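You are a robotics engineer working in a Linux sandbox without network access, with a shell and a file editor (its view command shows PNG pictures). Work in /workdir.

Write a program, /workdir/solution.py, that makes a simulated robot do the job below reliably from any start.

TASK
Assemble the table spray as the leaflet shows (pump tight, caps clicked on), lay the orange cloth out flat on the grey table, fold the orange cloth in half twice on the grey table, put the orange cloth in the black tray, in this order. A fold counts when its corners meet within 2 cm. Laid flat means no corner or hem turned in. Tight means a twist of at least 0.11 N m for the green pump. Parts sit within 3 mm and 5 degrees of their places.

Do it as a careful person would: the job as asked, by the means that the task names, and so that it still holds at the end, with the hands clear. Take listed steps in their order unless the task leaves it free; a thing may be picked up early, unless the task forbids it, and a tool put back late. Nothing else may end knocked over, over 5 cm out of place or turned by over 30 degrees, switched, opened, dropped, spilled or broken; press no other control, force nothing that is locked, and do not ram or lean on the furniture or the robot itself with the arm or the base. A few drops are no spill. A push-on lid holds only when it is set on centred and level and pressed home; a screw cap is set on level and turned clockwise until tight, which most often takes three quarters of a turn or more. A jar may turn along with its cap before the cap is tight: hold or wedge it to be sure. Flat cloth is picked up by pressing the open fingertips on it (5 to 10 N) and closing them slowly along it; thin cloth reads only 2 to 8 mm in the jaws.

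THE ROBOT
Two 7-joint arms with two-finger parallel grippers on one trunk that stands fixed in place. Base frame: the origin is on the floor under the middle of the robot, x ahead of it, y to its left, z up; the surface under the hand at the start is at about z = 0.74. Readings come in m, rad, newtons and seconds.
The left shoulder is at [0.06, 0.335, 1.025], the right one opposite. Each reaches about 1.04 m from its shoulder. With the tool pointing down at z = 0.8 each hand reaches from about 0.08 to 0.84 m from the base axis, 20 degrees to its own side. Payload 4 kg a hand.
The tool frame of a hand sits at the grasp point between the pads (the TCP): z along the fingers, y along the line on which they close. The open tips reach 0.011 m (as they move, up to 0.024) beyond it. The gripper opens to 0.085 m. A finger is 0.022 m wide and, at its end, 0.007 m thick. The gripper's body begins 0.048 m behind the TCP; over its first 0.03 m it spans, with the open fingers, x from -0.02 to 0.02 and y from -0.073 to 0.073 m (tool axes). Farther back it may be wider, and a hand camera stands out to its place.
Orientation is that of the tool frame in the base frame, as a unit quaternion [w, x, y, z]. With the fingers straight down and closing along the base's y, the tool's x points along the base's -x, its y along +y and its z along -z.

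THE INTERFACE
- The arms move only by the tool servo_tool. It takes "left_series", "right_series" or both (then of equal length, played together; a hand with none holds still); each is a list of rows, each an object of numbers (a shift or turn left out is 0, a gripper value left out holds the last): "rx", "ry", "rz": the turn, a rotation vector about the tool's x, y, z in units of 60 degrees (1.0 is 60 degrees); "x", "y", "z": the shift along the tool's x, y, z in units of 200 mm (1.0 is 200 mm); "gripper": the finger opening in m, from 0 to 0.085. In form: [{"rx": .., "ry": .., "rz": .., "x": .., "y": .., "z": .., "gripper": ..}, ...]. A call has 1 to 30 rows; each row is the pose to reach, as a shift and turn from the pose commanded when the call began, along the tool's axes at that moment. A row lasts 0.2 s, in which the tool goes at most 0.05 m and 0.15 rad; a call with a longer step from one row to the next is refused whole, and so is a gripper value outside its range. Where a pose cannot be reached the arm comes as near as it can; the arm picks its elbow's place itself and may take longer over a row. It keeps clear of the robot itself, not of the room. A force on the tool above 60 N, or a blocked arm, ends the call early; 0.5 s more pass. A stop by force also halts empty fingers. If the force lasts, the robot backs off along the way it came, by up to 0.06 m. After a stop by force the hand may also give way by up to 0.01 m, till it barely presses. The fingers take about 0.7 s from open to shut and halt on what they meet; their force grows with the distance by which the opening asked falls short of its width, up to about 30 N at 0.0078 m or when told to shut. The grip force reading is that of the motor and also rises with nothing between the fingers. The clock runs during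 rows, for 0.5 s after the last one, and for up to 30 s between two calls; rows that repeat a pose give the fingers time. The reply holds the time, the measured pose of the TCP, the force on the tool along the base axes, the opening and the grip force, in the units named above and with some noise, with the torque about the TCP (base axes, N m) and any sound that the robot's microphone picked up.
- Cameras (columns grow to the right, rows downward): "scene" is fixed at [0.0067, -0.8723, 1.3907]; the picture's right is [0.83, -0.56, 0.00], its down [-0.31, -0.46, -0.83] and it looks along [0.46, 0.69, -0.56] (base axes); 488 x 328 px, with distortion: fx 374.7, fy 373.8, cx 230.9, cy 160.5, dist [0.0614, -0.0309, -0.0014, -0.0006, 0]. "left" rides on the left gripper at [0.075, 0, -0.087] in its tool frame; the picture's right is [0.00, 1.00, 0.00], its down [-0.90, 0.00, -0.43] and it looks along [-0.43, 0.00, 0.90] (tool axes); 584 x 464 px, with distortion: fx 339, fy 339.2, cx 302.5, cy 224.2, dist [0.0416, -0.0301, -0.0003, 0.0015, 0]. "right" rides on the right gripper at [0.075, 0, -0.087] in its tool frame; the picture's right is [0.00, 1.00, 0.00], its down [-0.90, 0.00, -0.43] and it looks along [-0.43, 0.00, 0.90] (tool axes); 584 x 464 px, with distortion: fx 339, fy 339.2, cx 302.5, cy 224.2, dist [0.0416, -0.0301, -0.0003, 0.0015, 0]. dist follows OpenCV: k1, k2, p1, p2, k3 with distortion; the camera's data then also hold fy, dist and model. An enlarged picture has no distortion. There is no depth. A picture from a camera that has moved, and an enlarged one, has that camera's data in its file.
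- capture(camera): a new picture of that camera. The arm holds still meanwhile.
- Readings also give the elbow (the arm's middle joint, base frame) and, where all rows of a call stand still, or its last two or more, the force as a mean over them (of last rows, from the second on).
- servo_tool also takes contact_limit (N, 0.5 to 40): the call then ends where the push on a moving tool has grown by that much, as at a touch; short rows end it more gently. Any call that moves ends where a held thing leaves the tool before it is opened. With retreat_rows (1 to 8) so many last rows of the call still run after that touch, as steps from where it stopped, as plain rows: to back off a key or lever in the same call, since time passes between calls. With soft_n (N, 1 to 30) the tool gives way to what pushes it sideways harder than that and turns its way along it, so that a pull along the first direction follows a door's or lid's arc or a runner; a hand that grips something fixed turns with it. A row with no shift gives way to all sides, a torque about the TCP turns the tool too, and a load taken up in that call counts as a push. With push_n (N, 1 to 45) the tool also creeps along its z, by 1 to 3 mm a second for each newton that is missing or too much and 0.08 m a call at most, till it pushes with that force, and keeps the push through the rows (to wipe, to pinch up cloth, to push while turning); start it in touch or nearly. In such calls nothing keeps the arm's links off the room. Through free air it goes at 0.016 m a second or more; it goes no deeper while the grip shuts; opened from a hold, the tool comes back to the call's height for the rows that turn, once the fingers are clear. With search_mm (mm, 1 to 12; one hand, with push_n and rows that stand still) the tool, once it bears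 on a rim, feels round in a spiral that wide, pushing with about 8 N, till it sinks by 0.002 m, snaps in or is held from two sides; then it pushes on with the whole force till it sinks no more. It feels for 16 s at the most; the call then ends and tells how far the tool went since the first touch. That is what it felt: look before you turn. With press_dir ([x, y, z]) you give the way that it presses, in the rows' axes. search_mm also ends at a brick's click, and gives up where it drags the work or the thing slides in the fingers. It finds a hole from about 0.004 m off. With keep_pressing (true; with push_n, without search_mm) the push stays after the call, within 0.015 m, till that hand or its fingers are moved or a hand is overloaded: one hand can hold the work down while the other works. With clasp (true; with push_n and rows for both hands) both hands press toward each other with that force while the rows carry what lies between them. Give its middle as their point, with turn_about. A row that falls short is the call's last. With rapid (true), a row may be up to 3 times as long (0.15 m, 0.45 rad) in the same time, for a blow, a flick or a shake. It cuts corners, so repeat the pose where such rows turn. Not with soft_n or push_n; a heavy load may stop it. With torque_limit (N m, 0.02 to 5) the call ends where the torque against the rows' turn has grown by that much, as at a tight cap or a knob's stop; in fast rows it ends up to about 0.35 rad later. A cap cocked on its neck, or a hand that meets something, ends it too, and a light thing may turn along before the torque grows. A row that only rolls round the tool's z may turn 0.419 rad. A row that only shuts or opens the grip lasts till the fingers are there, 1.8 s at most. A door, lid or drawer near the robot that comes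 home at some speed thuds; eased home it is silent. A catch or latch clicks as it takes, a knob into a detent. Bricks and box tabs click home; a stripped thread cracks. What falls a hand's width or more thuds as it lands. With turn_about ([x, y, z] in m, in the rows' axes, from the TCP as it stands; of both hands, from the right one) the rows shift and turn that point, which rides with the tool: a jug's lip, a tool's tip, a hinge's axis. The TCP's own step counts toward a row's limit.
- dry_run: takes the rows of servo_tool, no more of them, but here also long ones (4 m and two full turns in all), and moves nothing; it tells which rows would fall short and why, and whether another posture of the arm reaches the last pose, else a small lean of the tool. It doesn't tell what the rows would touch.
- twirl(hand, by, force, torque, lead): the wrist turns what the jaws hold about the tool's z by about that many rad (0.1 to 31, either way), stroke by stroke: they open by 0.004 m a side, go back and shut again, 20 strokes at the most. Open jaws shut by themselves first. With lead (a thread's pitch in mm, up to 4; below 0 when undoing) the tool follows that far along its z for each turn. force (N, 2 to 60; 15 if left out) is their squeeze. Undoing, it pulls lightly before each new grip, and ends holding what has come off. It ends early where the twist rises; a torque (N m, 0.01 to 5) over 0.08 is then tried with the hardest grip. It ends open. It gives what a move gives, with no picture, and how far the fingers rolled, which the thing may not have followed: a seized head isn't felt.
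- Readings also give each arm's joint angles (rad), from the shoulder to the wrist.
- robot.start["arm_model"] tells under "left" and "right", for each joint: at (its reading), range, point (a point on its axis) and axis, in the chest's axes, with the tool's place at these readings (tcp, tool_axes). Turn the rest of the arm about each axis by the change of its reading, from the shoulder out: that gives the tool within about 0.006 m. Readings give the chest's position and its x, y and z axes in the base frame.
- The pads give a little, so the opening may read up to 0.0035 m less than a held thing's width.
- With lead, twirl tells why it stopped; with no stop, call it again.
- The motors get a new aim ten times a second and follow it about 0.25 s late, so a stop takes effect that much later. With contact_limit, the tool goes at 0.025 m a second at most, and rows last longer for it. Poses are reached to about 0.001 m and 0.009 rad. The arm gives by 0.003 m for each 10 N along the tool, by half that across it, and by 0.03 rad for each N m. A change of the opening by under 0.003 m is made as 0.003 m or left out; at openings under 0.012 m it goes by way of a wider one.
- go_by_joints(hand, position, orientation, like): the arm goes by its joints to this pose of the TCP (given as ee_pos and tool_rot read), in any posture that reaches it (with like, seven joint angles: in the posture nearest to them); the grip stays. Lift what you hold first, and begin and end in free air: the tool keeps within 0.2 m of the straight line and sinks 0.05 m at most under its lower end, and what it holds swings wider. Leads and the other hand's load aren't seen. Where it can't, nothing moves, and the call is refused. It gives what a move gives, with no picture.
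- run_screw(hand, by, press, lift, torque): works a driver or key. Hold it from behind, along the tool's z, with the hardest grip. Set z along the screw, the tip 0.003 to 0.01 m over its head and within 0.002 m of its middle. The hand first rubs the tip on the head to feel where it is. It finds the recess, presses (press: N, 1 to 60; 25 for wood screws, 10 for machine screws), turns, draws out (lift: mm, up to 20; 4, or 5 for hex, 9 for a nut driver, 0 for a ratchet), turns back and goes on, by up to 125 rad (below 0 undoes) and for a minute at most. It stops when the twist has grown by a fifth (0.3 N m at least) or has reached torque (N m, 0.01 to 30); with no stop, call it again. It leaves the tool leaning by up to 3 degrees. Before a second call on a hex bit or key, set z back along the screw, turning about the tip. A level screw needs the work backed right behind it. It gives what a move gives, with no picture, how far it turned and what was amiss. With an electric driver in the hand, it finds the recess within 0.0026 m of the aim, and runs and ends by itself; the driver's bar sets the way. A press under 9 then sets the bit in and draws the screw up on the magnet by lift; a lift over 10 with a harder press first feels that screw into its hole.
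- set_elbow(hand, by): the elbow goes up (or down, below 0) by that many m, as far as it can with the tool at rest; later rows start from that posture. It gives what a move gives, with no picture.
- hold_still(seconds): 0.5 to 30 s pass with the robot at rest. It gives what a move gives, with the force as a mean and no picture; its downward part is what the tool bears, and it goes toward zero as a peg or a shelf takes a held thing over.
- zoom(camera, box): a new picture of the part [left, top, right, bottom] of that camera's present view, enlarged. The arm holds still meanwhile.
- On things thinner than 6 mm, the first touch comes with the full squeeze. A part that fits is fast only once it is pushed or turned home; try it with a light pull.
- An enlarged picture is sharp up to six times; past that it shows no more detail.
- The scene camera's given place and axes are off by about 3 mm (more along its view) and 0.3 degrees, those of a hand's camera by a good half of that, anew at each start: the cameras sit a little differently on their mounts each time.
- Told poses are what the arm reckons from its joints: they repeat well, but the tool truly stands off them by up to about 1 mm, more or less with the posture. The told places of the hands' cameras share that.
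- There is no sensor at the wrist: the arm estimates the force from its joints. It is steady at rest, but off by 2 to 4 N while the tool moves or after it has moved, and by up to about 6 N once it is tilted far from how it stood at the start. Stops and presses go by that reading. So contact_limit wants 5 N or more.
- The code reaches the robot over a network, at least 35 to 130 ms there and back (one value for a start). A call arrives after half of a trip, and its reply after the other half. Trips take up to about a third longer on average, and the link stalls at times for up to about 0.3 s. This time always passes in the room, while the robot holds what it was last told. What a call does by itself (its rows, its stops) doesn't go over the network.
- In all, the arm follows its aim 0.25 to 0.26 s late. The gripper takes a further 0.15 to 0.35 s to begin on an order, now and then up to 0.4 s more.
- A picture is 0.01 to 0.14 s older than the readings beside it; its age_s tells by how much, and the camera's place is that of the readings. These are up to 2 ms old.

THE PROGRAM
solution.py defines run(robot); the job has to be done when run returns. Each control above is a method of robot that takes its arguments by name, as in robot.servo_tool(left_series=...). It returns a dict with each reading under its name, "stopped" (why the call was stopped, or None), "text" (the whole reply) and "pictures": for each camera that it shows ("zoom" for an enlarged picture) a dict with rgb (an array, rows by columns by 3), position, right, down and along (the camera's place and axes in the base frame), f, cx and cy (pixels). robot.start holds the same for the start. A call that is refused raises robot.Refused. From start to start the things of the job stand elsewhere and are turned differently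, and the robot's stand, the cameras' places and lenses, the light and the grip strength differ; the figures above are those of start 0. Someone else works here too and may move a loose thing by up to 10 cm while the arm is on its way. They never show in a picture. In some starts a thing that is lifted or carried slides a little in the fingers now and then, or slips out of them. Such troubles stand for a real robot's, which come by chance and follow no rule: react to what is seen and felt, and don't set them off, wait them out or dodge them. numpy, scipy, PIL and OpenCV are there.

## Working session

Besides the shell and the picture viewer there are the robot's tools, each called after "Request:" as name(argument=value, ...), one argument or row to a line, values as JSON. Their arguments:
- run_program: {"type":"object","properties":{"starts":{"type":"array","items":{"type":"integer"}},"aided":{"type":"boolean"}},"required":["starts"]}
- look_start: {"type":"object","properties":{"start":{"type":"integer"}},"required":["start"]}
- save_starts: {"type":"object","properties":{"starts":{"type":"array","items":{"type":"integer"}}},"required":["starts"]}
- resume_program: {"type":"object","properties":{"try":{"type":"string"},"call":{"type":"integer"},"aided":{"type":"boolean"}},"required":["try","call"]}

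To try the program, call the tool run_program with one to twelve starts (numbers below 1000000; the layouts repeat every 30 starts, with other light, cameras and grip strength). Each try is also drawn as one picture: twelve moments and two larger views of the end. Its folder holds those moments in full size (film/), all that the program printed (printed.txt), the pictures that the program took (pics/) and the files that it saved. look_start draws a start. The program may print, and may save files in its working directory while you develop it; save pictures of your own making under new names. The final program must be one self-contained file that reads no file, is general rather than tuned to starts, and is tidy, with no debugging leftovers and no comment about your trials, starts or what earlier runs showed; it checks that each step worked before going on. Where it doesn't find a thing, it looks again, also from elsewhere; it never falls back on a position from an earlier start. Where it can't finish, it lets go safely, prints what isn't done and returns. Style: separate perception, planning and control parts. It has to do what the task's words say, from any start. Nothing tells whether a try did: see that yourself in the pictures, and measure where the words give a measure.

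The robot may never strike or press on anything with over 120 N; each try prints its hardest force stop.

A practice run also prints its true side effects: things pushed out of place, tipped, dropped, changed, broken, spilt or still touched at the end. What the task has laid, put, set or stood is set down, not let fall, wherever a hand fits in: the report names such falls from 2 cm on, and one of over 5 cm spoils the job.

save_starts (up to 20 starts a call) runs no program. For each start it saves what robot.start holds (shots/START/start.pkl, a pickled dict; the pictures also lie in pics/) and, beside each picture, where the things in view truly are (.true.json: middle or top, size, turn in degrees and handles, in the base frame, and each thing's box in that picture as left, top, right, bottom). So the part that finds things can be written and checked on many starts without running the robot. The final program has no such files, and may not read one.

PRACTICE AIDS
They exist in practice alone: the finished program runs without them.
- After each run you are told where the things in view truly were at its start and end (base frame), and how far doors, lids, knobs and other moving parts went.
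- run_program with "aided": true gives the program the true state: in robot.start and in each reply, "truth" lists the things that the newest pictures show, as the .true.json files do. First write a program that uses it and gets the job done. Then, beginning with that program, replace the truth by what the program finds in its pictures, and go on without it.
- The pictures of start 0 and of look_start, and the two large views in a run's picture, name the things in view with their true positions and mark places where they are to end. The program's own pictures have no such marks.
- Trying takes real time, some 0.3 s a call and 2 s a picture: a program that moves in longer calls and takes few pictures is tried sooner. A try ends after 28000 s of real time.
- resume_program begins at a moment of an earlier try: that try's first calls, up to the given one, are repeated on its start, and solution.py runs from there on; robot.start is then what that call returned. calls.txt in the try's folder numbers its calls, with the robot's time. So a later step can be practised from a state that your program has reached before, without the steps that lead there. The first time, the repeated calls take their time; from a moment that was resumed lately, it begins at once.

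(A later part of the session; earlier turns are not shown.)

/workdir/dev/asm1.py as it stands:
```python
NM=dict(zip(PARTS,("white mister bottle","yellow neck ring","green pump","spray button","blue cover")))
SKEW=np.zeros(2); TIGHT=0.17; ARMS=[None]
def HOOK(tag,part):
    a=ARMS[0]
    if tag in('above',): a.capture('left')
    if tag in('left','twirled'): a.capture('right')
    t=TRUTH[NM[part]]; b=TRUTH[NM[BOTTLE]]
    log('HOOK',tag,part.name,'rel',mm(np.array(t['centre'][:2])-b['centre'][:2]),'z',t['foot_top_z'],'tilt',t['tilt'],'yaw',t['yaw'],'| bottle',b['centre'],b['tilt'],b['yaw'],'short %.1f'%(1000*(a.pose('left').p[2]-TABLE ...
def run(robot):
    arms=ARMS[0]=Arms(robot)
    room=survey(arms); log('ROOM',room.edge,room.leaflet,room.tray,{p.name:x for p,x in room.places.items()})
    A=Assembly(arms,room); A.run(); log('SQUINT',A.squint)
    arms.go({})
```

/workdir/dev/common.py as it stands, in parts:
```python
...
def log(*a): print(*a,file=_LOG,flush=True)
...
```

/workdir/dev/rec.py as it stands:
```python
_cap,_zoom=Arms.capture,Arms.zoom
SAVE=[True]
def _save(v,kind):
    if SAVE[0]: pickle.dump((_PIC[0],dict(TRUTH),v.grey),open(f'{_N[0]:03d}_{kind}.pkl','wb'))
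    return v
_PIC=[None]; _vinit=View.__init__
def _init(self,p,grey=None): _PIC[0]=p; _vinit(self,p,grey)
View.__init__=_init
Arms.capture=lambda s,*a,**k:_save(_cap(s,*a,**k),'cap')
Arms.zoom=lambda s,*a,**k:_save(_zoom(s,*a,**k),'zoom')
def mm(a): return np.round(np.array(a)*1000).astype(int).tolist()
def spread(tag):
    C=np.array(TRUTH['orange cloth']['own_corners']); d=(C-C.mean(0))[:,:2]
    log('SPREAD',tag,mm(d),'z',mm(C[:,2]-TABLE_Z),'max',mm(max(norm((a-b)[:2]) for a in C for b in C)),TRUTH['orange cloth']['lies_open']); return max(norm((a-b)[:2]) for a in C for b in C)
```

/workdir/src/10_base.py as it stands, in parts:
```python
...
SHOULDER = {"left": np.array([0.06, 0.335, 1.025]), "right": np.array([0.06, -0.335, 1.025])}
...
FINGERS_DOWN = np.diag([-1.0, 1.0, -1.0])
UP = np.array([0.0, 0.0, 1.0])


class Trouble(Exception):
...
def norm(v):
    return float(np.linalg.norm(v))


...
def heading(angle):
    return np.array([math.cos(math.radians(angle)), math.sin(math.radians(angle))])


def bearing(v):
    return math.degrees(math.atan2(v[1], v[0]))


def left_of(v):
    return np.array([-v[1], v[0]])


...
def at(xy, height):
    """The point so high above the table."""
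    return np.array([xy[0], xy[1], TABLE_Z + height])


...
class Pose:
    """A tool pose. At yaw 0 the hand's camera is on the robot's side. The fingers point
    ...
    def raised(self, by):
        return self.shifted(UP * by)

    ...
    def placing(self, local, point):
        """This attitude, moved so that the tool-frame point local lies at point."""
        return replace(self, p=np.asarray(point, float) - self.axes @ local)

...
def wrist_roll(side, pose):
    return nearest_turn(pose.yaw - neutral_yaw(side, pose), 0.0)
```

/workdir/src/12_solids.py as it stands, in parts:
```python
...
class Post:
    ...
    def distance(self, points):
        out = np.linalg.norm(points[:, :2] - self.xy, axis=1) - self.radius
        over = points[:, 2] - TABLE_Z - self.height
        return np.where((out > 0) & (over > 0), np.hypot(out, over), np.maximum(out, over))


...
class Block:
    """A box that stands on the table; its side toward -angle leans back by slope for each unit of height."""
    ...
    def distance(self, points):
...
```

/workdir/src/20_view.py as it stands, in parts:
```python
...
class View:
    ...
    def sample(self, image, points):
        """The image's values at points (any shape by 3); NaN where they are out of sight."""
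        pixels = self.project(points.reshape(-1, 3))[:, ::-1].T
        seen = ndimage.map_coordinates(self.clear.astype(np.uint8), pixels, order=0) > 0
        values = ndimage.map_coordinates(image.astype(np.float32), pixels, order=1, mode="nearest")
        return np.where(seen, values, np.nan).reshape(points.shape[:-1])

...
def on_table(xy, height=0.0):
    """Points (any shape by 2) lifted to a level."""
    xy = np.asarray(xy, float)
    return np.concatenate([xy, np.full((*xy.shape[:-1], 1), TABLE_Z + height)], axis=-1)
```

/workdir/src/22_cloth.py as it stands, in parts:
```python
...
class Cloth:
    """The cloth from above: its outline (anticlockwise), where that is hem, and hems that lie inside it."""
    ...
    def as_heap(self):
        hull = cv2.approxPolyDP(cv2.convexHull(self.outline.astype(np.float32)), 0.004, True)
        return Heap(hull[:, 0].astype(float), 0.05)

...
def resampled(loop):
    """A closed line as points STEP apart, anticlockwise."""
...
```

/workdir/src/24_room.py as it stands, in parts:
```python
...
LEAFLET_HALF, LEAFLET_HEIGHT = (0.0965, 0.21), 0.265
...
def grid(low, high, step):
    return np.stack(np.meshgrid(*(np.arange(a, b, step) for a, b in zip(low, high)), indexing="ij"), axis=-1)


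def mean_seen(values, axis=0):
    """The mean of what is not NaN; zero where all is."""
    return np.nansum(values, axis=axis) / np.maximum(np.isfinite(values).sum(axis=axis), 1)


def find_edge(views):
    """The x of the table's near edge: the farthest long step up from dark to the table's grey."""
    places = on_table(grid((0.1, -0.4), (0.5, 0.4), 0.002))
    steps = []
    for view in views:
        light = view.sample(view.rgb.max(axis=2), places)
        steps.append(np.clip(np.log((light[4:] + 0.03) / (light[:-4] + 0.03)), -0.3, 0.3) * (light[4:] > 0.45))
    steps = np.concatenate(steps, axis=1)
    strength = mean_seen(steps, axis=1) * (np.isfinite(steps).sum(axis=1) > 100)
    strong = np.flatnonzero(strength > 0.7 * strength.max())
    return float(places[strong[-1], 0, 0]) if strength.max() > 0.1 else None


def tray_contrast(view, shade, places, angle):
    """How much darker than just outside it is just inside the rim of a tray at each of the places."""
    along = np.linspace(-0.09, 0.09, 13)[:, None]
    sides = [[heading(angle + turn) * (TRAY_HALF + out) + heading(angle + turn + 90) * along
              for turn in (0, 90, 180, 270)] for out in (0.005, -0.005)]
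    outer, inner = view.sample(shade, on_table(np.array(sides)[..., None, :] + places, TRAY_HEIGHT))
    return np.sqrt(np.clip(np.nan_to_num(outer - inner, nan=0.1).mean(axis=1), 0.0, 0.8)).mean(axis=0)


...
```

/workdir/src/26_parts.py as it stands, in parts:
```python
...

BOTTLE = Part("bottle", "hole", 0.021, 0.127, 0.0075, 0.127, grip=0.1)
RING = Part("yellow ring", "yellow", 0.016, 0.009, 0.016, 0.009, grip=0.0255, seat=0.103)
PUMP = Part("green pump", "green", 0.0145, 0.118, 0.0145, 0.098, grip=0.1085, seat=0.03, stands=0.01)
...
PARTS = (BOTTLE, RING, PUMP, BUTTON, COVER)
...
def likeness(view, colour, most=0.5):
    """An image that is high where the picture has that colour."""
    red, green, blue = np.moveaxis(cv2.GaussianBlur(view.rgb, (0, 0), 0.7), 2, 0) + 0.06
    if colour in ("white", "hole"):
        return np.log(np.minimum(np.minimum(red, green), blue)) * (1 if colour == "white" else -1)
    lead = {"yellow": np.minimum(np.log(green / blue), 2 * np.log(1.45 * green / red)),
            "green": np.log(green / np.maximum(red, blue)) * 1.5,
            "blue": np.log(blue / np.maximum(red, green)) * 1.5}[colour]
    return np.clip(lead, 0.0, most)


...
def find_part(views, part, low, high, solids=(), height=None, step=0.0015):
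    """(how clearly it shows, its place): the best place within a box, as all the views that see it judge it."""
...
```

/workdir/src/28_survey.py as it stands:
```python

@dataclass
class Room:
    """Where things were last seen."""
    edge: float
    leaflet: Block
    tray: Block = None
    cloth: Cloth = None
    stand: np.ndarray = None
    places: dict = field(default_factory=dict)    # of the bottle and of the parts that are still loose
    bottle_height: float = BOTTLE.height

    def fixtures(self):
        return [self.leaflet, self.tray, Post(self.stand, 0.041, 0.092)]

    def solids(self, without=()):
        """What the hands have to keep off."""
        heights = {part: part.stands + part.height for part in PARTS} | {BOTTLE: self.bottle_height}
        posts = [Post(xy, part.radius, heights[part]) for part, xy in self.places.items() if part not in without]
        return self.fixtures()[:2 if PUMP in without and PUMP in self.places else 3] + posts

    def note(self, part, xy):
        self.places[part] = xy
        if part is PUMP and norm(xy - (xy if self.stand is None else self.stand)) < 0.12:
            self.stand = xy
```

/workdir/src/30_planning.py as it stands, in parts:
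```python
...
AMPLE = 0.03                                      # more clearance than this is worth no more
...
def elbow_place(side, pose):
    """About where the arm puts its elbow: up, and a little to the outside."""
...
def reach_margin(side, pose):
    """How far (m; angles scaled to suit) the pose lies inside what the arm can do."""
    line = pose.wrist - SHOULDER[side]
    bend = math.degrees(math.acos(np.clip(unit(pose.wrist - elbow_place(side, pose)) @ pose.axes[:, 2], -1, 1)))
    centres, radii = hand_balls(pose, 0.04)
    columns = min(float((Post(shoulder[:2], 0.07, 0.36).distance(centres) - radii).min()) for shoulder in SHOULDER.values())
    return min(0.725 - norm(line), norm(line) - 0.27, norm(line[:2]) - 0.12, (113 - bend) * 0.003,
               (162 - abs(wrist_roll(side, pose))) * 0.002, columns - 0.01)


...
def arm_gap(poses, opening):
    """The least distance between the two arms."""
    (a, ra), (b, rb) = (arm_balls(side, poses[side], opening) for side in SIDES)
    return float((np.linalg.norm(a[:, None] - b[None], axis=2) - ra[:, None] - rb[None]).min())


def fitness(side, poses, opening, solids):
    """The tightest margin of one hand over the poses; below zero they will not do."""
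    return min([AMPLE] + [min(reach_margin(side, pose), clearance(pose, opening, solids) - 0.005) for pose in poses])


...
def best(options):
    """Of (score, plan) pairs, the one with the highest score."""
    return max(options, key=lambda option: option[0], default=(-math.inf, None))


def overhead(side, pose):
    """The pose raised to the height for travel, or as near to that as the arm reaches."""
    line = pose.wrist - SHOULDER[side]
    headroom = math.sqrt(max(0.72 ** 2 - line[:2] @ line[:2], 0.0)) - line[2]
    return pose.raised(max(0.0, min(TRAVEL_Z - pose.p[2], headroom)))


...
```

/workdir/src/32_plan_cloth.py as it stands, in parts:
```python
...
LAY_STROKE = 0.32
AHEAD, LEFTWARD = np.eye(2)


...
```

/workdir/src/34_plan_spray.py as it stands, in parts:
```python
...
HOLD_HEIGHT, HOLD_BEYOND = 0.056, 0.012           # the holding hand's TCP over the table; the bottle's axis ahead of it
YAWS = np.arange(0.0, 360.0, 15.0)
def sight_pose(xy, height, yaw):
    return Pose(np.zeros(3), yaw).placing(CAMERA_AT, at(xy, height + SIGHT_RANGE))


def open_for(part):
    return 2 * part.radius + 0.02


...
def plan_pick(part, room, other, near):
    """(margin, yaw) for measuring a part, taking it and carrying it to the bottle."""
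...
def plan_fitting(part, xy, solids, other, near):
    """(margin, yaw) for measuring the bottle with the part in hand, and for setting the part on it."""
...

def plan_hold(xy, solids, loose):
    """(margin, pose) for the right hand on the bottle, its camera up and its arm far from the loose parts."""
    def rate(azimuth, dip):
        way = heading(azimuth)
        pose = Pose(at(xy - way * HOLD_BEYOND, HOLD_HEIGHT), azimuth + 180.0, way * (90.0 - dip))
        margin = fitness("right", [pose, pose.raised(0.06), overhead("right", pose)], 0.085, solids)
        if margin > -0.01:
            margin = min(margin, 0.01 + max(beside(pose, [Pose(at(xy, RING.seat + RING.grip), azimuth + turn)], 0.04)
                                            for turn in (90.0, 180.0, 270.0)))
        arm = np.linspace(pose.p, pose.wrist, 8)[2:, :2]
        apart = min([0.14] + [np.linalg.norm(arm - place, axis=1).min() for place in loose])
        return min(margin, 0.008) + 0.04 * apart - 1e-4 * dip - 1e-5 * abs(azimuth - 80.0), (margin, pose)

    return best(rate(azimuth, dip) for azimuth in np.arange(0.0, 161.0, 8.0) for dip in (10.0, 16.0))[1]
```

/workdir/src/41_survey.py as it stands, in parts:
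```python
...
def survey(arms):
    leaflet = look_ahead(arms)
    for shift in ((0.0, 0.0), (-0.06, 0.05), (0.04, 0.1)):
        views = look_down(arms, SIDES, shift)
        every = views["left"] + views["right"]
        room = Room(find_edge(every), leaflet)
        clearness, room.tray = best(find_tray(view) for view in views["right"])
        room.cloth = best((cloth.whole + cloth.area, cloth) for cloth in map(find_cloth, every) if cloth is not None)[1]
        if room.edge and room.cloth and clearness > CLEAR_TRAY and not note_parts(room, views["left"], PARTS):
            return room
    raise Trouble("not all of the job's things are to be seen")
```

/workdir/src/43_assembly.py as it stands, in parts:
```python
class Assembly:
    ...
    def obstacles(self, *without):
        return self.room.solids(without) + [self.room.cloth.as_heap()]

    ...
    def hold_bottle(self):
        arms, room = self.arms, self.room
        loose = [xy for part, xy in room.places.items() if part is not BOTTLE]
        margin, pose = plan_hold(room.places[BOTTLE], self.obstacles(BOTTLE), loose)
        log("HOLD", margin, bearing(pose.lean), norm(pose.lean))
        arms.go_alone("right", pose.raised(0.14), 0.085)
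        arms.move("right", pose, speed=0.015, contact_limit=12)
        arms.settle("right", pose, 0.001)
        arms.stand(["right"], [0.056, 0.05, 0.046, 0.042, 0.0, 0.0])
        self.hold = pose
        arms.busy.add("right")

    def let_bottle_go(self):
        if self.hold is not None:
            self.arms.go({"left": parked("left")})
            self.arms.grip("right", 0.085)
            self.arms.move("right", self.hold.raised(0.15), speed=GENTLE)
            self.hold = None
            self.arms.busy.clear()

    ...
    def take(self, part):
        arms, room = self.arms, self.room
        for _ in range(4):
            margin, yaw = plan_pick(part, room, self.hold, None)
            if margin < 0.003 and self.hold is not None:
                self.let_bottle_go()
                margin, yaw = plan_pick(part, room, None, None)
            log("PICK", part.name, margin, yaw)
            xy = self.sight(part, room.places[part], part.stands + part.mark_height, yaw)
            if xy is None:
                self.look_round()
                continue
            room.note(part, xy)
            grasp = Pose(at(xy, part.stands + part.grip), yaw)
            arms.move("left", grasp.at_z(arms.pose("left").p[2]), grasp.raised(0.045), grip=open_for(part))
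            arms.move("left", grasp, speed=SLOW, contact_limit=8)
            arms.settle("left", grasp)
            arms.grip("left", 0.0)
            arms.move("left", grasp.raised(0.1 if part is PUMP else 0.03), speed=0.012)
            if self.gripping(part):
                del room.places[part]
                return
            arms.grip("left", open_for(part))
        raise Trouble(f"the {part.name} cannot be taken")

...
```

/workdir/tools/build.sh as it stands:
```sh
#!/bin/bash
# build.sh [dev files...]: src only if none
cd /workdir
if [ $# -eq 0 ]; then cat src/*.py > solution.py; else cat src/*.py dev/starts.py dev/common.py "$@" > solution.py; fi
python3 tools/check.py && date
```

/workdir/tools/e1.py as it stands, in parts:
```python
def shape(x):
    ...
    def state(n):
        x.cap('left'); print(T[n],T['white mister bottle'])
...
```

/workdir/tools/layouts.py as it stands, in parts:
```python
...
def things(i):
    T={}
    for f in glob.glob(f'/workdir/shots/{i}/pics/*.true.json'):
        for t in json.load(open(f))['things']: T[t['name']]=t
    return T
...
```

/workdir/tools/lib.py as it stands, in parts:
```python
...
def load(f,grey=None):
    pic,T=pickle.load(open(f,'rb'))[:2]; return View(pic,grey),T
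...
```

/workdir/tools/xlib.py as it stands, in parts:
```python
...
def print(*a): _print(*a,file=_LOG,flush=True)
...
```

View /workdir/v/a.png

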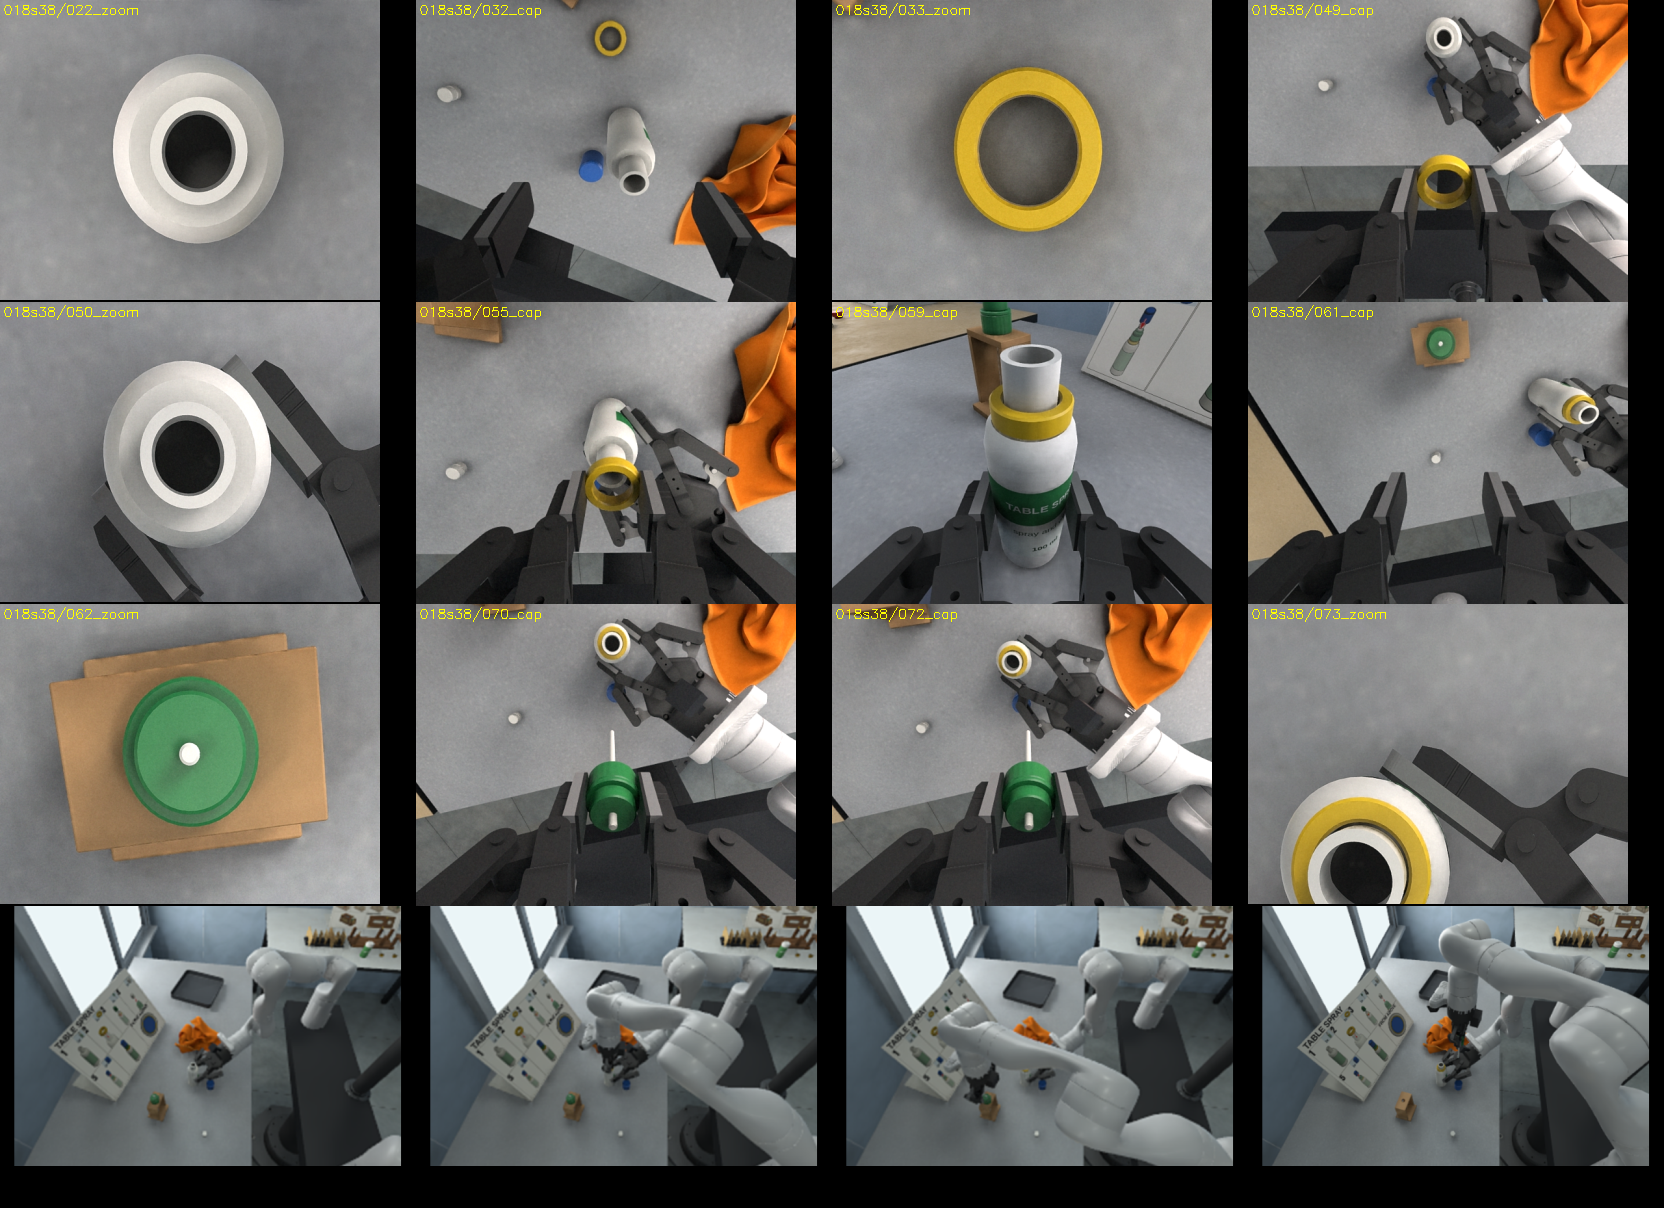

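```bash
cd /workdir && cat > tools/ed.py <<'E'
def sub(f,a,b,n=1):
    f='/workdir/'+f; s=open(f).read(); assert a in s,(f,a); open(f,'w').write(s.replace(a,b,n))
def cut(f,a,b,new):
    f='/workdir/'+f; s=open(f).read(); i=s.index(a); j=s.index(b,i+1) if b else len(s); open(f,'w').write(s[:i]+new+s[j:])
E
python3 - <<'E'
exec(open('/workdir/tools/ed.py').read())
sub('src/26_parts.py','''    if colour in ("white", "hole"):
        return np.log(np.minimum(np.minimum(red, green), blue)) * (1 if colour == "white" else -1)
''','''    if colour == "white":
        return np.log(np.minimum(np.minimum(red, green), blue))
    if colour == "hole":
        return -np.log(np.minimum(red, green))
''')
sub('src/34_plan_spray.py','''        if margin > -0.01:
''','''        askew = abs(azimuth - bearing(pose.wrist - SHOULDER["right"]) - 8.0)
        margin = min(margin, (askew - 30.0) * 0.001)    # a hand in line with its arm winds the wrist to its stops
        if margin > -0.01:
''')
sub('src/43_assembly.py','''            if margin < 0.003 and self.hold is not None:
                self.let_bottle_go()
                margin, yaw = plan_pick(part, room, None, None)
''','''            if margin < min(0.006, plan_pick(part, room, None, None)[0]):
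                self.let_bottle_go()
                margin, yaw = plan_pick(part, room, None, None)
''')
sub('src/43_assembly.py','''        self.hold = pose
''','''        log("JOINTS", np.degrees(arms.state["right_joint angles"]).round(), bearing(pose.wrist - SHOULDER["right"]), arms.state["right_elbow"], elbow_place("right", pose))
        self.hold = pose
''')
E
tools/build.sh dev/rec.py dev/asm1.py; python3 - <<'E'
exec(open('/workdir/tools/lib.py').read())
for n in ('049','070','072'):
    v,T=load(f'runs/018_start38/{n}_cap.pkl'); xy=np.array([0.553,0.0555]); print(find_part([v],BOTTLE,xy-0.02,xy+0.02))
E
cat > tools/t6.py <<'E'
exec(open('/workdir/tools/lib.py').read())
from layouts import things
NM=dict(zip(PARTS,("white mister bottle","yellow neck ring","green pump","spray button","blue cover")))
def room_of(i):
    T=things(i)
    for f in glob.glob(f'runs/01[2-4]_start{i}/*.pkl')[:12]:
        for k,x in pickle.load(open(f,'rb'))[1].items():
            if k!='orange cloth': T.setdefault(k,x)
    if any(n not in T for n in [*NM.values(),'cloth tray','grey table','orange cloth']): return None
    e=T['grey table']['top'][0]-0.35
    l=T.get('leaflet',dict(centre=[e+0.5,T['grey table']['top'][1]+0.05],yaw=-90)); t=T['cloth tray']
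    r=Room(e,Block(np.array(l['centre'][:2]),l['yaw']+90,LEAFLET_HALF,0.265,0.57),Block(np.array(t['top'][:2]),t['yaw'],(0.11,0.11),0.03))
    c=np.array(T['orange cloth']['corners'])[:,:2]; c=c.mean(0)+(c-c.mean(0))*1.15
    r.cloth=Cloth(resampled(np.vstack([np.linspace(a,b,30) for a,b in zip(c,np.roll(c,-1,0))])),None,None,True)
    for p,n in NM.items(): r.note(p,np.array(T[n]['centre'][:2]))
    return r
if __name__=='__main__':
  for i in range(30):
    room=room_of(i)
    if room is None: print(i,'-'); continue
    obst=room.solids([BOTTLE])+[room.cloth.as_heap()]; b=room.places[BOTTLE]
    m,pose=plan_hold(b,obst,[x for p,x in room.places.items() if p is not BOTTLE])
    s=f"{i:2d} B{b} hold {m*1000:+.0f} az{bearing(pose.lean):.0f} dip{90-norm(pose.lean):.0f}"
    for p in PARTS[1:]:
        s+=f" | {p.name[-4:]} {plan_pick(p,room,pose,None)[0]*1000:+.0f} {plan_pick(p,room,None,None)[0]*1000:+.0f}"; del room.places[p]; 
        s+=f" f{plan_fitting(p,b,room.solids([BOTTLE]),pose,None)[0]*1000:+.0f}"; room.bottle_height=p.seat+p.height if p is not RING else 0.127
    print(s)
E
python3 tools/t6.py
```

```text
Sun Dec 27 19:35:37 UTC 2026
(0.35294119049521055, array([0.554, 0.055]))
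(0.33081587623147407, array([0.554 , 0.0535]))
(0.31102657318115234, array([0.5555, 0.052 ]))
 0 B[0.606 0.162] hold +14 az96 dip16 | ring -1 -1 f+29 | pump +30 +30 f+22 | tton -35 +30 f+30 | over +14 +14 f+25
 1 B[0.492 0.312] hold +16 az16 dip16 | ring +4 +18 f+30 | pump +30 +30 f+22 | tton +21 +21 f+30 | over +30 +30 f+30
 2 B[0.548 0.137] hold +6 az112 dip16 | ring +30 +30 f+30 | pump +30 +30 f+22 | tton +20 +20 f+30 | over +6 +6 f+30
 3 B[0.367 0.284] hold +16 az24 dip16 | ring +4 +30 f+29 | pump +30 +30 f+22 | tton +30 +30 f+30 | over +19 +19 f+30
 4 B[0.509 0.048] hold +10 az24 dip16 | ring -13 +30 f+29 | pump +16 +16 f+22 | tton +1 +11 f+30 | over +30 +30 f+30
 5 B[0.331 0.276] hold +10 az48 dip16 | ring +30 +30 f+22 | pump +30 +30 f+24 | tton +17 +17 f+30 | over +23 +23 f+27
 6 B[0.586 0.31 ] hold +16 az96 dip16 | ring -1 -1 f+29 | pump +30 +30 f+22 | tton -0 +30 f+30 | over +19 +19 f+22
 7 B[0.444 0.197] hold -5 az0 dip16 | ring +21 +21 f+30 | pump +30 +30 f+21 | tton +17 +17 f+30 | over +30 +30 f+30
 8 B[0.552 0.056] hold +16 az16 dip16 | ring +3 +3 f+24 | pump +30 +30 f+22 | tton +30 +30 f+30 | over -24 -2 f+30
 9 B[0.428 0.433] hold -6 az112 dip10 | ring -44 +23 f+21 | pump +30 +30 f+21 | tton +6 +6 f+30 | over -12 -12 f+30
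10 B[0.308 0.217] hold +16 az96 dip16 | ring +30 +30 f+29 | pump +30 +30 f+22 | tton +23 +30 f+30 | over +30 +30 f+30
11 B[0.303 0.207] hold +12 az32 dip16 | ring +30 +30 f+23 | pump +30 +30 f+23 | tton +30 +30 f+30 | over +30 +30 f+27
12 B[0.477 0.346] hold +16 az32 dip16 | ring +11 +11 f+30 | pump +30 +30 f+23 | tton +30 +30 f+30 | over +30 +30 f+30
13 B[0.424 0.259] hold +7 az40 dip16 | ring +15 +15 f+29 | pump +30 +30 f+21 | tton +20 +20 f+30 | over +30 +30 f+30
14 B[0.559 0.239] hold +16 az24 dip16 | ring -12 +10 f+29 | pump +26 +26 f+22 | tton -21 +30 f+30 | over +30 +30 f+30
15 B[0.591 0.24 ] hold +3 az104 dip16 | ring +8 +8 f+24 | pump +30 +30 f+26 | tton +30 +30 f+30 | over +23 +30 f+28
16 B[0.338 0.276] hold +9 az128 dip16 | ring +5 +30 f+30 | pump +30 +30 f+30 | tton +9 +9 f+30 | over -10 +2 f+30
17 B[0.414 0.291] hold +16 az24 dip16 | ring +20 +20 f+30 | pump +30 +30 f+22 | tton +25 +25 f+30 | over +30 +30 f+30
18 B[0.59 0.06] hold -5 az112 dip16 | ring +12 +12 f+30 | pump +30 +30 f+30 | tton +12 +12 f+30 | over +30 +30 f+30
19 -
20 B[0.533 0.333] hold +16 az24 dip16 | ring +22 +30 f+30 | pump +30 +30 f+22 | tton +30 +30 f+30 | over +13 +13 f+30
21 B[0.523 0.468] hold +10 az96 dip16 | ring +21 +30 f+20 | pump +10 +30 f+24 | tton -17 +8 f+30 | over -50 +30 f+23
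22 B[0.337 0.378] hold +12 az104 dip16 | ring +24 +24 f+24 | pump +30 +30 f+26 | tton +27 +27 f+30 | over +30 +30 f+22
23 B[0.472 0.23 ] hold +3 az32 dip16 | ring -29 -29 f+23 | pump +30 +30 f+23 | tton -21 +21 f+30 | over +4 +4 f+30
24 B[0.588 0.283] hold +12 az96 dip16 | ring -32 +20 f+29 | pump +30 +30 f+22 | tton +30 +30 f+30 | over +30 +30 f+22
25 B[0.474 0.353] hold +8 az40 dip16 | ring +11 +11 f+29 | pump +30 +30 f+21 | tton +26 +26 f+30 | over +22 +22 f+30
26 B[0.532 0.126] hold +15 az0 dip16 | ring +30 +30 f+30 | pump +30 +30 f+21 | tton -6 +17 f+30 | over -36 +30 f+30
27 B[0.39  0.115] hold +12 az120 dip16 | ring -2 -2 f+21 | pump +23 +23 f+29 | tton -12 +2 f+30 | over -13 +4 f+30
28 B[0.43  0.339] hold +16 az32 dip16 | ring +19 +19 f+30 | pump +30 +30 f+23 | tton +30 +30 f+30 | over +14 +26 f+30
29 B[0.327 0.251] hold +16 az16 dip16 | ring +14 +24 f+30 | pump +30 +30 f+22 | tton +30 +30 f+30 | over +30 +30 f+30
```

```bash
cd /workdir && python3 - <<'E'
exec(open('/workdir/tools/ed.py').read())
sub('src/30_planning.py','norm(line) - 0.27,','norm(line) - 0.255,')
cut('src/24_room.py','def find_edge','def tray_contrast','''def find_edge(views, inward, start, end):
    """Where the table begins on the way from start to end along inward: the last long step from dark up to grey."""
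    runs = grid((start, -0.75), (end, 0.75), 0.002)[:, ::3]
    places, steps = on_table(runs[..., :1] * inward + runs[..., 1:] * left_of(inward)), []
    for view in views:
        light = view.sample(view.rgb.max(axis=2), places)
        steps.append(np.clip(np.log((light[4:] + 0.03) / (light[:-4] + 0.03)), -0.3, 0.3) * (light[4:] > 0.45))
    steps = np.concatenate(steps, axis=1)
    strength = mean_seen(steps, axis=1) * (np.isfinite(steps).sum(axis=1) > 50)
    return float(runs[np.flatnonzero(strength > 0.7 * strength.max())[-1], 0, 0]) if strength.max() > 0.12 else None


''')
sub('src/28_survey.py','''    edge: float
''','''    edge: float                                   # x of the table's near edge
    left_end: float                               # y up to which the table is seen to go
''')
sub('src/41_survey.py','room = Room(find_edge(every), leaflet)','room = Room(find_edge(every, AHEAD, 0.1, 0.5), -(find_edge(every, -LEFTWARD, -0.75, -0.4) or -0.65), leaflet)')
sub('src/32_plan_cloth.py','AHEAD, LEFTWARD = np.eye(2)\n','')
sub('src/10_base.py','UP = np.array([0.0, 0.0, 1.0])\n','UP = np.array([0.0, 0.0, 1.0])\nAHEAD, LEFTWARD = np.eye(2)\n')
sub('src/28_survey.py','''        return self.fixtures()[:2 if PUMP in without and PUMP in self.places else 3] + posts
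''','''        return self.fixtures()[:2 if PUMP in without else 3] + posts
''')
sub('src/28_survey.py','''    def note(self''','''    def obstacles(self, without=()):
        return self.solids(without) + [self.cloth.as_heap()]

    def loose(self):
        return [xy for part, xy in self.places.items() if part is not BOTTLE]

    def note(self''')
sub('tools/t6.py','Room(e,','Room(e,T["grey table"]["top"][1]+0.6,')
cut('src/34_plan_spray.py','def open_for','def plan_hold','''def grip_pose(part, xy, underside, yaw, tilt=0.0):
    """The left hand's pose with the upright part in it; a tilt turns the hand about the line on which it closes."""
    pads = at(xy, underside + part.grip - 0.02 + 0.011 * abs(math.sin(math.radians(tilt))))
    return Pose(np.zeros(3), yaw, heading(yaw) * tilt).placing([0, 0, 0.02], pads)


def open_for(part):
    return 2 * part.radius + 0.02


def beside(other, poses, opening):
    """The left hand's margin to the right one, which stands still at other."""
    if other is None:
        return AMPLE
    return min([AMPLE] + [arm_gap({"left": pose, "right": other}, opening) for pose in poses])


def plan_attitude(route, opening, solids, other=None, tilts=(0.0,)):
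    """(margin, yaw, tilt) for the left hand, where route gives its poses for a yaw and a tilt."""
    def rate(yaw, tilt):
        poses = route(yaw, tilt)
        margin = min(fitness("left", poses, opening, solids), beside(other, poses, opening))
        worth = min(margin, 0.02) - 2e-5 * abs(wrist_roll("left", poses[0])) - 0.0012 * abs(tilt)
        return worth, (margin, float(yaw), tilt)

    return best(rate(yaw, tilt) for tilt in tilts for yaw in YAWS)[1]


def plan_pick(part, room, other):
    """(margin, yaw, tilt) for measuring a part, taking it and carrying it to the bottle."""
    xy = room.places[part]
    margin, yaw, tilt = plan_attitude(
        lambda yaw, tilt: [grip_pose(part, xy, part.stands, yaw, tilt), sight_pose(xy, part.stands + part.mark_height, yaw)],
        open_for(part), room.solids([part]), other, (0.0,) if part is PUMP else (0.0, 12.0, -12.0))
    carried = [overhead("left", Pose(at(place, 0.1), yaw)).raised(0.025 - part.grip)
               for place in np.linspace(xy, room.places[BOTTLE], 5)[:-1]]
    return min(margin, beside(other, carried, 2 * part.radius)), yaw, tilt


def plan_fitting(part, room, other, tilt):
    """The yaw for measuring the bottle with the part in hand, and for setting the part on it."""
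    def route(yaw, tilt):
        sight = sight_pose(room.places[BOTTLE], BOTTLE.height, yaw)
        return [grip_pose(part, room.places[BOTTLE], part.seat, yaw, tilt), sight, sight.raised(0.025 - part.grip)]

    return plan_attitude(route, 2 * part.radius + 0.012, room.solids([BOTTLE]), other, (tilt,))[1]


''')
cut('src/34_plan_spray.py','def plan_hold',None,'''def plan_hold(xy, room):
    """(margin, pose) for the right hand on a bottle at xy, its camera up and its arm far from the loose parts."""
    def rate(azimuth, dip):
        way = heading(azimuth)
        pose = Pose(at(xy - way * HOLD_BEYOND, HOLD_HEIGHT), azimuth + 180.0, way * (90.0 - dip))
        askew = abs(azimuth - bearing(pose.wrist - SHOULDER["right"]) - 8.0)
        margin = min(fitness("right", [pose, pose.raised(0.06), overhead("right", pose)], 0.085, solids),
                     (askew - 30.0) * 0.001)      # a level hand in line with its arm winds the wrist to its stops
        if margin > 0:
            margin = min(margin, max(beside(pose, [grip_pose(RING, xy, RING.seat, azimuth + turn)], 0.04)
                                     for turn in (90.0, 180.0, 270.0)))
        arm = np.linspace(pose.p, pose.wrist, 8)[2:, :2]
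        apart = min([0.14] + [np.linalg.norm(arm - place, axis=1).min() for place in room.loose()])
        return min(margin, 0.008) + 0.04 * apart - 1e-4 * dip + 2e-5 * askew, (margin, pose)

    solids = room.obstacles([BOTTLE])
    return best(rate(azimuth, dip) for azimuth in np.arange(0.0, 161.0, 8.0) for dip in (10.0, 16.0))[1]


def plan_shift(room, worth, count=12):
    """(goal, yaw) for carrying the bottle straight across free table, just off it, to the spot of most worth."""
    start, solids = room.places[BOTTLE], room.obstacles([BOTTLE])
    spots = grid((room.edge + 0.07, -0.1), (0.76, room.left_end - 0.06), 0.025).reshape(-1, 2)
    paths = on_table(np.linspace(start, spots, 30)[1:], 0.005)
    gaps = np.min([solid.distance(paths.reshape(-1, 3)) for solid in solids], axis=0).reshape(paths.shape[:2])
    free = (gaps.min(axis=0) > BOTTLE.radius + np.minimum(0.008, gaps[0].min() - BOTTLE.radius)) & (gaps[-1] > 0.055)
    underside = room.bottle_height - BOTTLE.height
    for spot in sorted(spots[free], key=lambda spot: -worth(spot))[:count]:
        margin, yaw, _ = plan_attitude(
            lambda yaw, _: [grip_pose(BOTTLE, xy, underside, yaw) for xy in np.linspace(start, spot, 4)], 0.06, solids)
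        if margin > 0.003:
            yield spot, yaw


def plan_station(room):
    """Where to take the bottle so that the hands have room round it; None if they have that where it stands."""
    def roomy(xy):
        return min([0.1] + [norm(xy - place) for place in room.loose()])

    start = room.places[BOTTLE]
    if plan_hold(start, room)[0] > 0.004 and roomy(start) > 0.06:
        return None
    return next(((spot, yaw) for spot, yaw in plan_shift(room, lambda spot: roomy(spot) - 0.1 * norm(spot - start), 80)
                 if plan_hold(spot, room)[0] > 0.008), None)

''')
sub('src/26_parts.py','0.127, grip=0.1)','0.127, grip=0.1)')
s=open('tools/t6.py').read(); i=s.index("    obst=room")
open('tools/t6.py','w').write(s[:i]+'''    import time; t=time.time(); st=plan_station(room); s=f"{i:2d} B{room.places[BOTTLE]} {st and st[0]} {time.time()-t:.1f}"
    if st: room.places[BOTTLE]=st[0]
    b=room.places[BOTTLE]
    m,pose=plan_hold(b,room)
    s+=f" hold {m*1000:+.0f} az{bearing(pose.lean):.0f} dip{90-norm(pose.lean):.0f}"
    for p in PARTS[1:]:
        a,c=plan_pick(p,room,pose),plan_pick(p,room,None)
        s+=f" | {p.name[-4:]} {a[0]*1000:+.0f}/{a[2]:.0f} {c[0]*1000:+.0f}/{c[2]:.0f}"; del room.places[p]; 
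        room.bottle_height=p.seat+p.height if p is not RING else 0.127
    print(s)
''')
E
python3 tools/t6.py; python3 - <<'E'
exec(open('/workdir/tools/lib.py').read())
from layouts import things
for d in sorted(glob.glob('runs/014_start*')):
    V=[load(f)[0] for f in glob.glob(d+'/*top*.pkl')]; T=things(int(d.split('start')[1]))['grey table']['top']
    print(d[9:],find_edge(V,AHEAD,0.1,0.5)-T[0]+0.34,find_edge(V,-LEFTWARD,-0.75,-0.4),T[1]+0.6)
E
```

```text
 0 B[0.606 0.162] None 0.1 hold +14 az96 dip16 | ring +14/0 +14/0 | pump +30/0 +30/0 | tton -20/-12 +30/0 | over +14/0 +14/0
 1 B[0.492 0.312] None 0.1 hold +16 az16 dip16 | ring +4/0 +18/0 | pump +30/0 +30/0 | tton +21/0 +21/0 | over +30/0 +30/0
 2 B[0.548 0.137] None 0.0 hold +6 az112 dip16 | ring +30/0 +30/0 | pump +30/0 +30/0 | tton +20/0 +20/0 | over +21/0 +21/0
 3 B[0.367 0.284] None 0.1 hold +16 az24 dip16 | ring +23/-12 +30/0 | pump +30/0 +30/0 | tton +30/0 +30/0 | over +19/0 +19/0
 4 B[0.509 0.048] None 0.1 hold +10 az24 dip16 | ring -13/0 +30/0 | pump +16/0 +16/0 | tton +1/0 +11/0 | over +30/0 +30/0
 5 B[0.331 0.276] None 0.1 hold +16 az24 dip16 | ring +30/0 +30/0 | pump +30/0 +30/0 | tton +17/0 +17/0 | over +23/0 +23/0
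 6 B[0.586 0.31 ] None 0.1 hold +16 az96 dip16 | ring +10/0 +10/0 | pump +30/0 +30/0 | tton -0/0 +30/0 | over +19/0 +19/0
 7 B[0.444 0.197] [0.45  0.275] 1.4 hold +16 az16 dip16 | ring +21/0 +21/0 | pump +30/0 +30/0 | tton +11/0 +11/0 | over +30/0 +30/0
 8 B[0.552 0.056] None 0.1 hold +16 az16 dip16 | ring +3/0 +3/0 | pump +30/0 +30/0 | tton +30/0 +30/0 | over -24/0 -2/0
 9 B[0.428 0.433] [0.475 0.425] 0.3 hold +13 az96 dip16 | ring -47/0 +23/0 | pump +30/0 +30/0 | tton +27/0 +27/0 | over +27/12 +27/12
10 B[0.308 0.217] None 0.1 hold +16 az8 dip16 | ring +30/0 +30/0 | pump +30/0 +30/0 | tton +30/0 +30/0 | over +30/0 +30/0
11 B[0.303 0.207] None 0.1 hold +16 az8 dip16 | ring +30/0 +30/0 | pump +30/0 +30/0 | tton +30/0 +30/0 | over +30/0 +30/0
12 B[0.477 0.346] None 0.1 hold +16 az24 dip16 | ring +11/0 +11/0 | pump +30/0 +30/0 | tton +30/0 +30/0 | over +30/0 +30/0
13 B[0.424 0.259] None 0.0 hold +7 az40 dip16 | ring +15/0 +15/0 | pump +30/0 +30/0 | tton +20/0 +20/0 | over +30/0 +30/0
14 B[0.559 0.239] None 0.1 hold +16 az24 dip16 | ring -12/0 +10/0 | pump +26/0 +26/0 | tton -21/0 +30/0 | over +30/0 +30/0
15 B[0.591 0.24 ] None 0.1 hold +16 az0 dip16 | ring -10/0 +8/0 | pump +10/0 +30/0 | tton -46/0 +30/0 | over -18/0 +30/0
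16 B[0.338 0.276] None 0.1 hold +8 az136 dip16 | ring -14/0 +30/0 | pump +30/0 +30/0 | tton +9/0 +9/0 | over -10/0 +2/0
17 B[0.414 0.291] None 0.1 hold +16 az24 dip16 | ring +20/0 +20/0 | pump +30/0 +30/0 | tton +25/0 +25/0 | over +30/0 +30/0
18 B[0.59 0.06] [0.325 0.05 ] 0.4 hold +9 az0 dip16 | ring +14/0 +14/0 | pump +30/0 +30/0 | tton +12/0 +12/0 | over +30/0 +30/0
19 -
20 B[0.533 0.333] None 0.1 hold +16 az0 dip16 | ring +30/0 +30/0 | pump +30/0 +30/0 | tton +26/0 +30/0 | over +13/0 +13/0
21 B[0.523 0.468] None 0.1 hold +10 az24 dip16 | ring -12/12 +30/0 | pump +30/0 +30/0 | tton -11/0 +8/0 | over +30/0 +30/0
22 B[0.337 0.378] None 0.1 hold +10 az112 dip16 | ring +24/0 +24/0 | pump +30/0 +30/0 | tton +23/0 +27/0 | over +30/0 +30/0
23 B[0.472 0.23 ] [0.475 0.25 ] 0.5 hold +9 az32 dip16 | ring +20/12 +20/12 | pump +30/0 +30/0 | tton -21/-12 +21/0 | over +10/0 +15/0
24 B[0.588 0.283] None 0.0 hold +12 az96 dip16 | ring -32/0 +20/0 | pump +30/0 +30/0 | tton +30/0 +30/0 | over +30/0 +30/0
25 B[0.474 0.353] None 0.1 hold +16 az24 dip16 | ring +11/0 +11/0 | pump +30/0 +30/0 | tton +26/0 +26/0 | over +22/0 +22/0
26 B[0.532 0.126] None 0.1 hold +15 az0 dip16 | ring +30/0 +30/0 | pump +30/0 +30/0 | tton -6/0 +17/0 | over -36/0 +30/0
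27 B[0.39  0.115] None 0.1 hold +12 az120 dip16 | ring +8/0 +8/0 | pump +23/0 +23/0 | tton -12/0 +2/0 | over -13/0 +4/0
28 B[0.43  0.339] None 0.1 hold +16 az32 dip16 | ring +19/0 +19/0 | pump +30/0 +30/0 | tton +30/0 +30/0 | over +14/0 +26/0
29 B[0.327 0.251] None 0.1 hold +16 az16 dip16 | ring +14/0 +24/0 | pump +30/0 +30/0 | tton +30/0 +30/0 | over +30/0 +30/0
start1 -0.011999999999999844 None 0.59
start10 -0.009999999999999842 -0.5519999999999998 0.54
start11 -0.00799999999999984 None 0.69
start12 -0.011999999999999844 None 0.69
start13 -0.009999999999999953 None 0.64
start15 -0.013999999999999846 None 0.64
start17 -0.011999999999999844 None 0.59
start20 -0.00799999999999984 None 0.59
start6 -0.00599999999999995 None 0.64
start7 -0.009999999999999842 None 0.69
```

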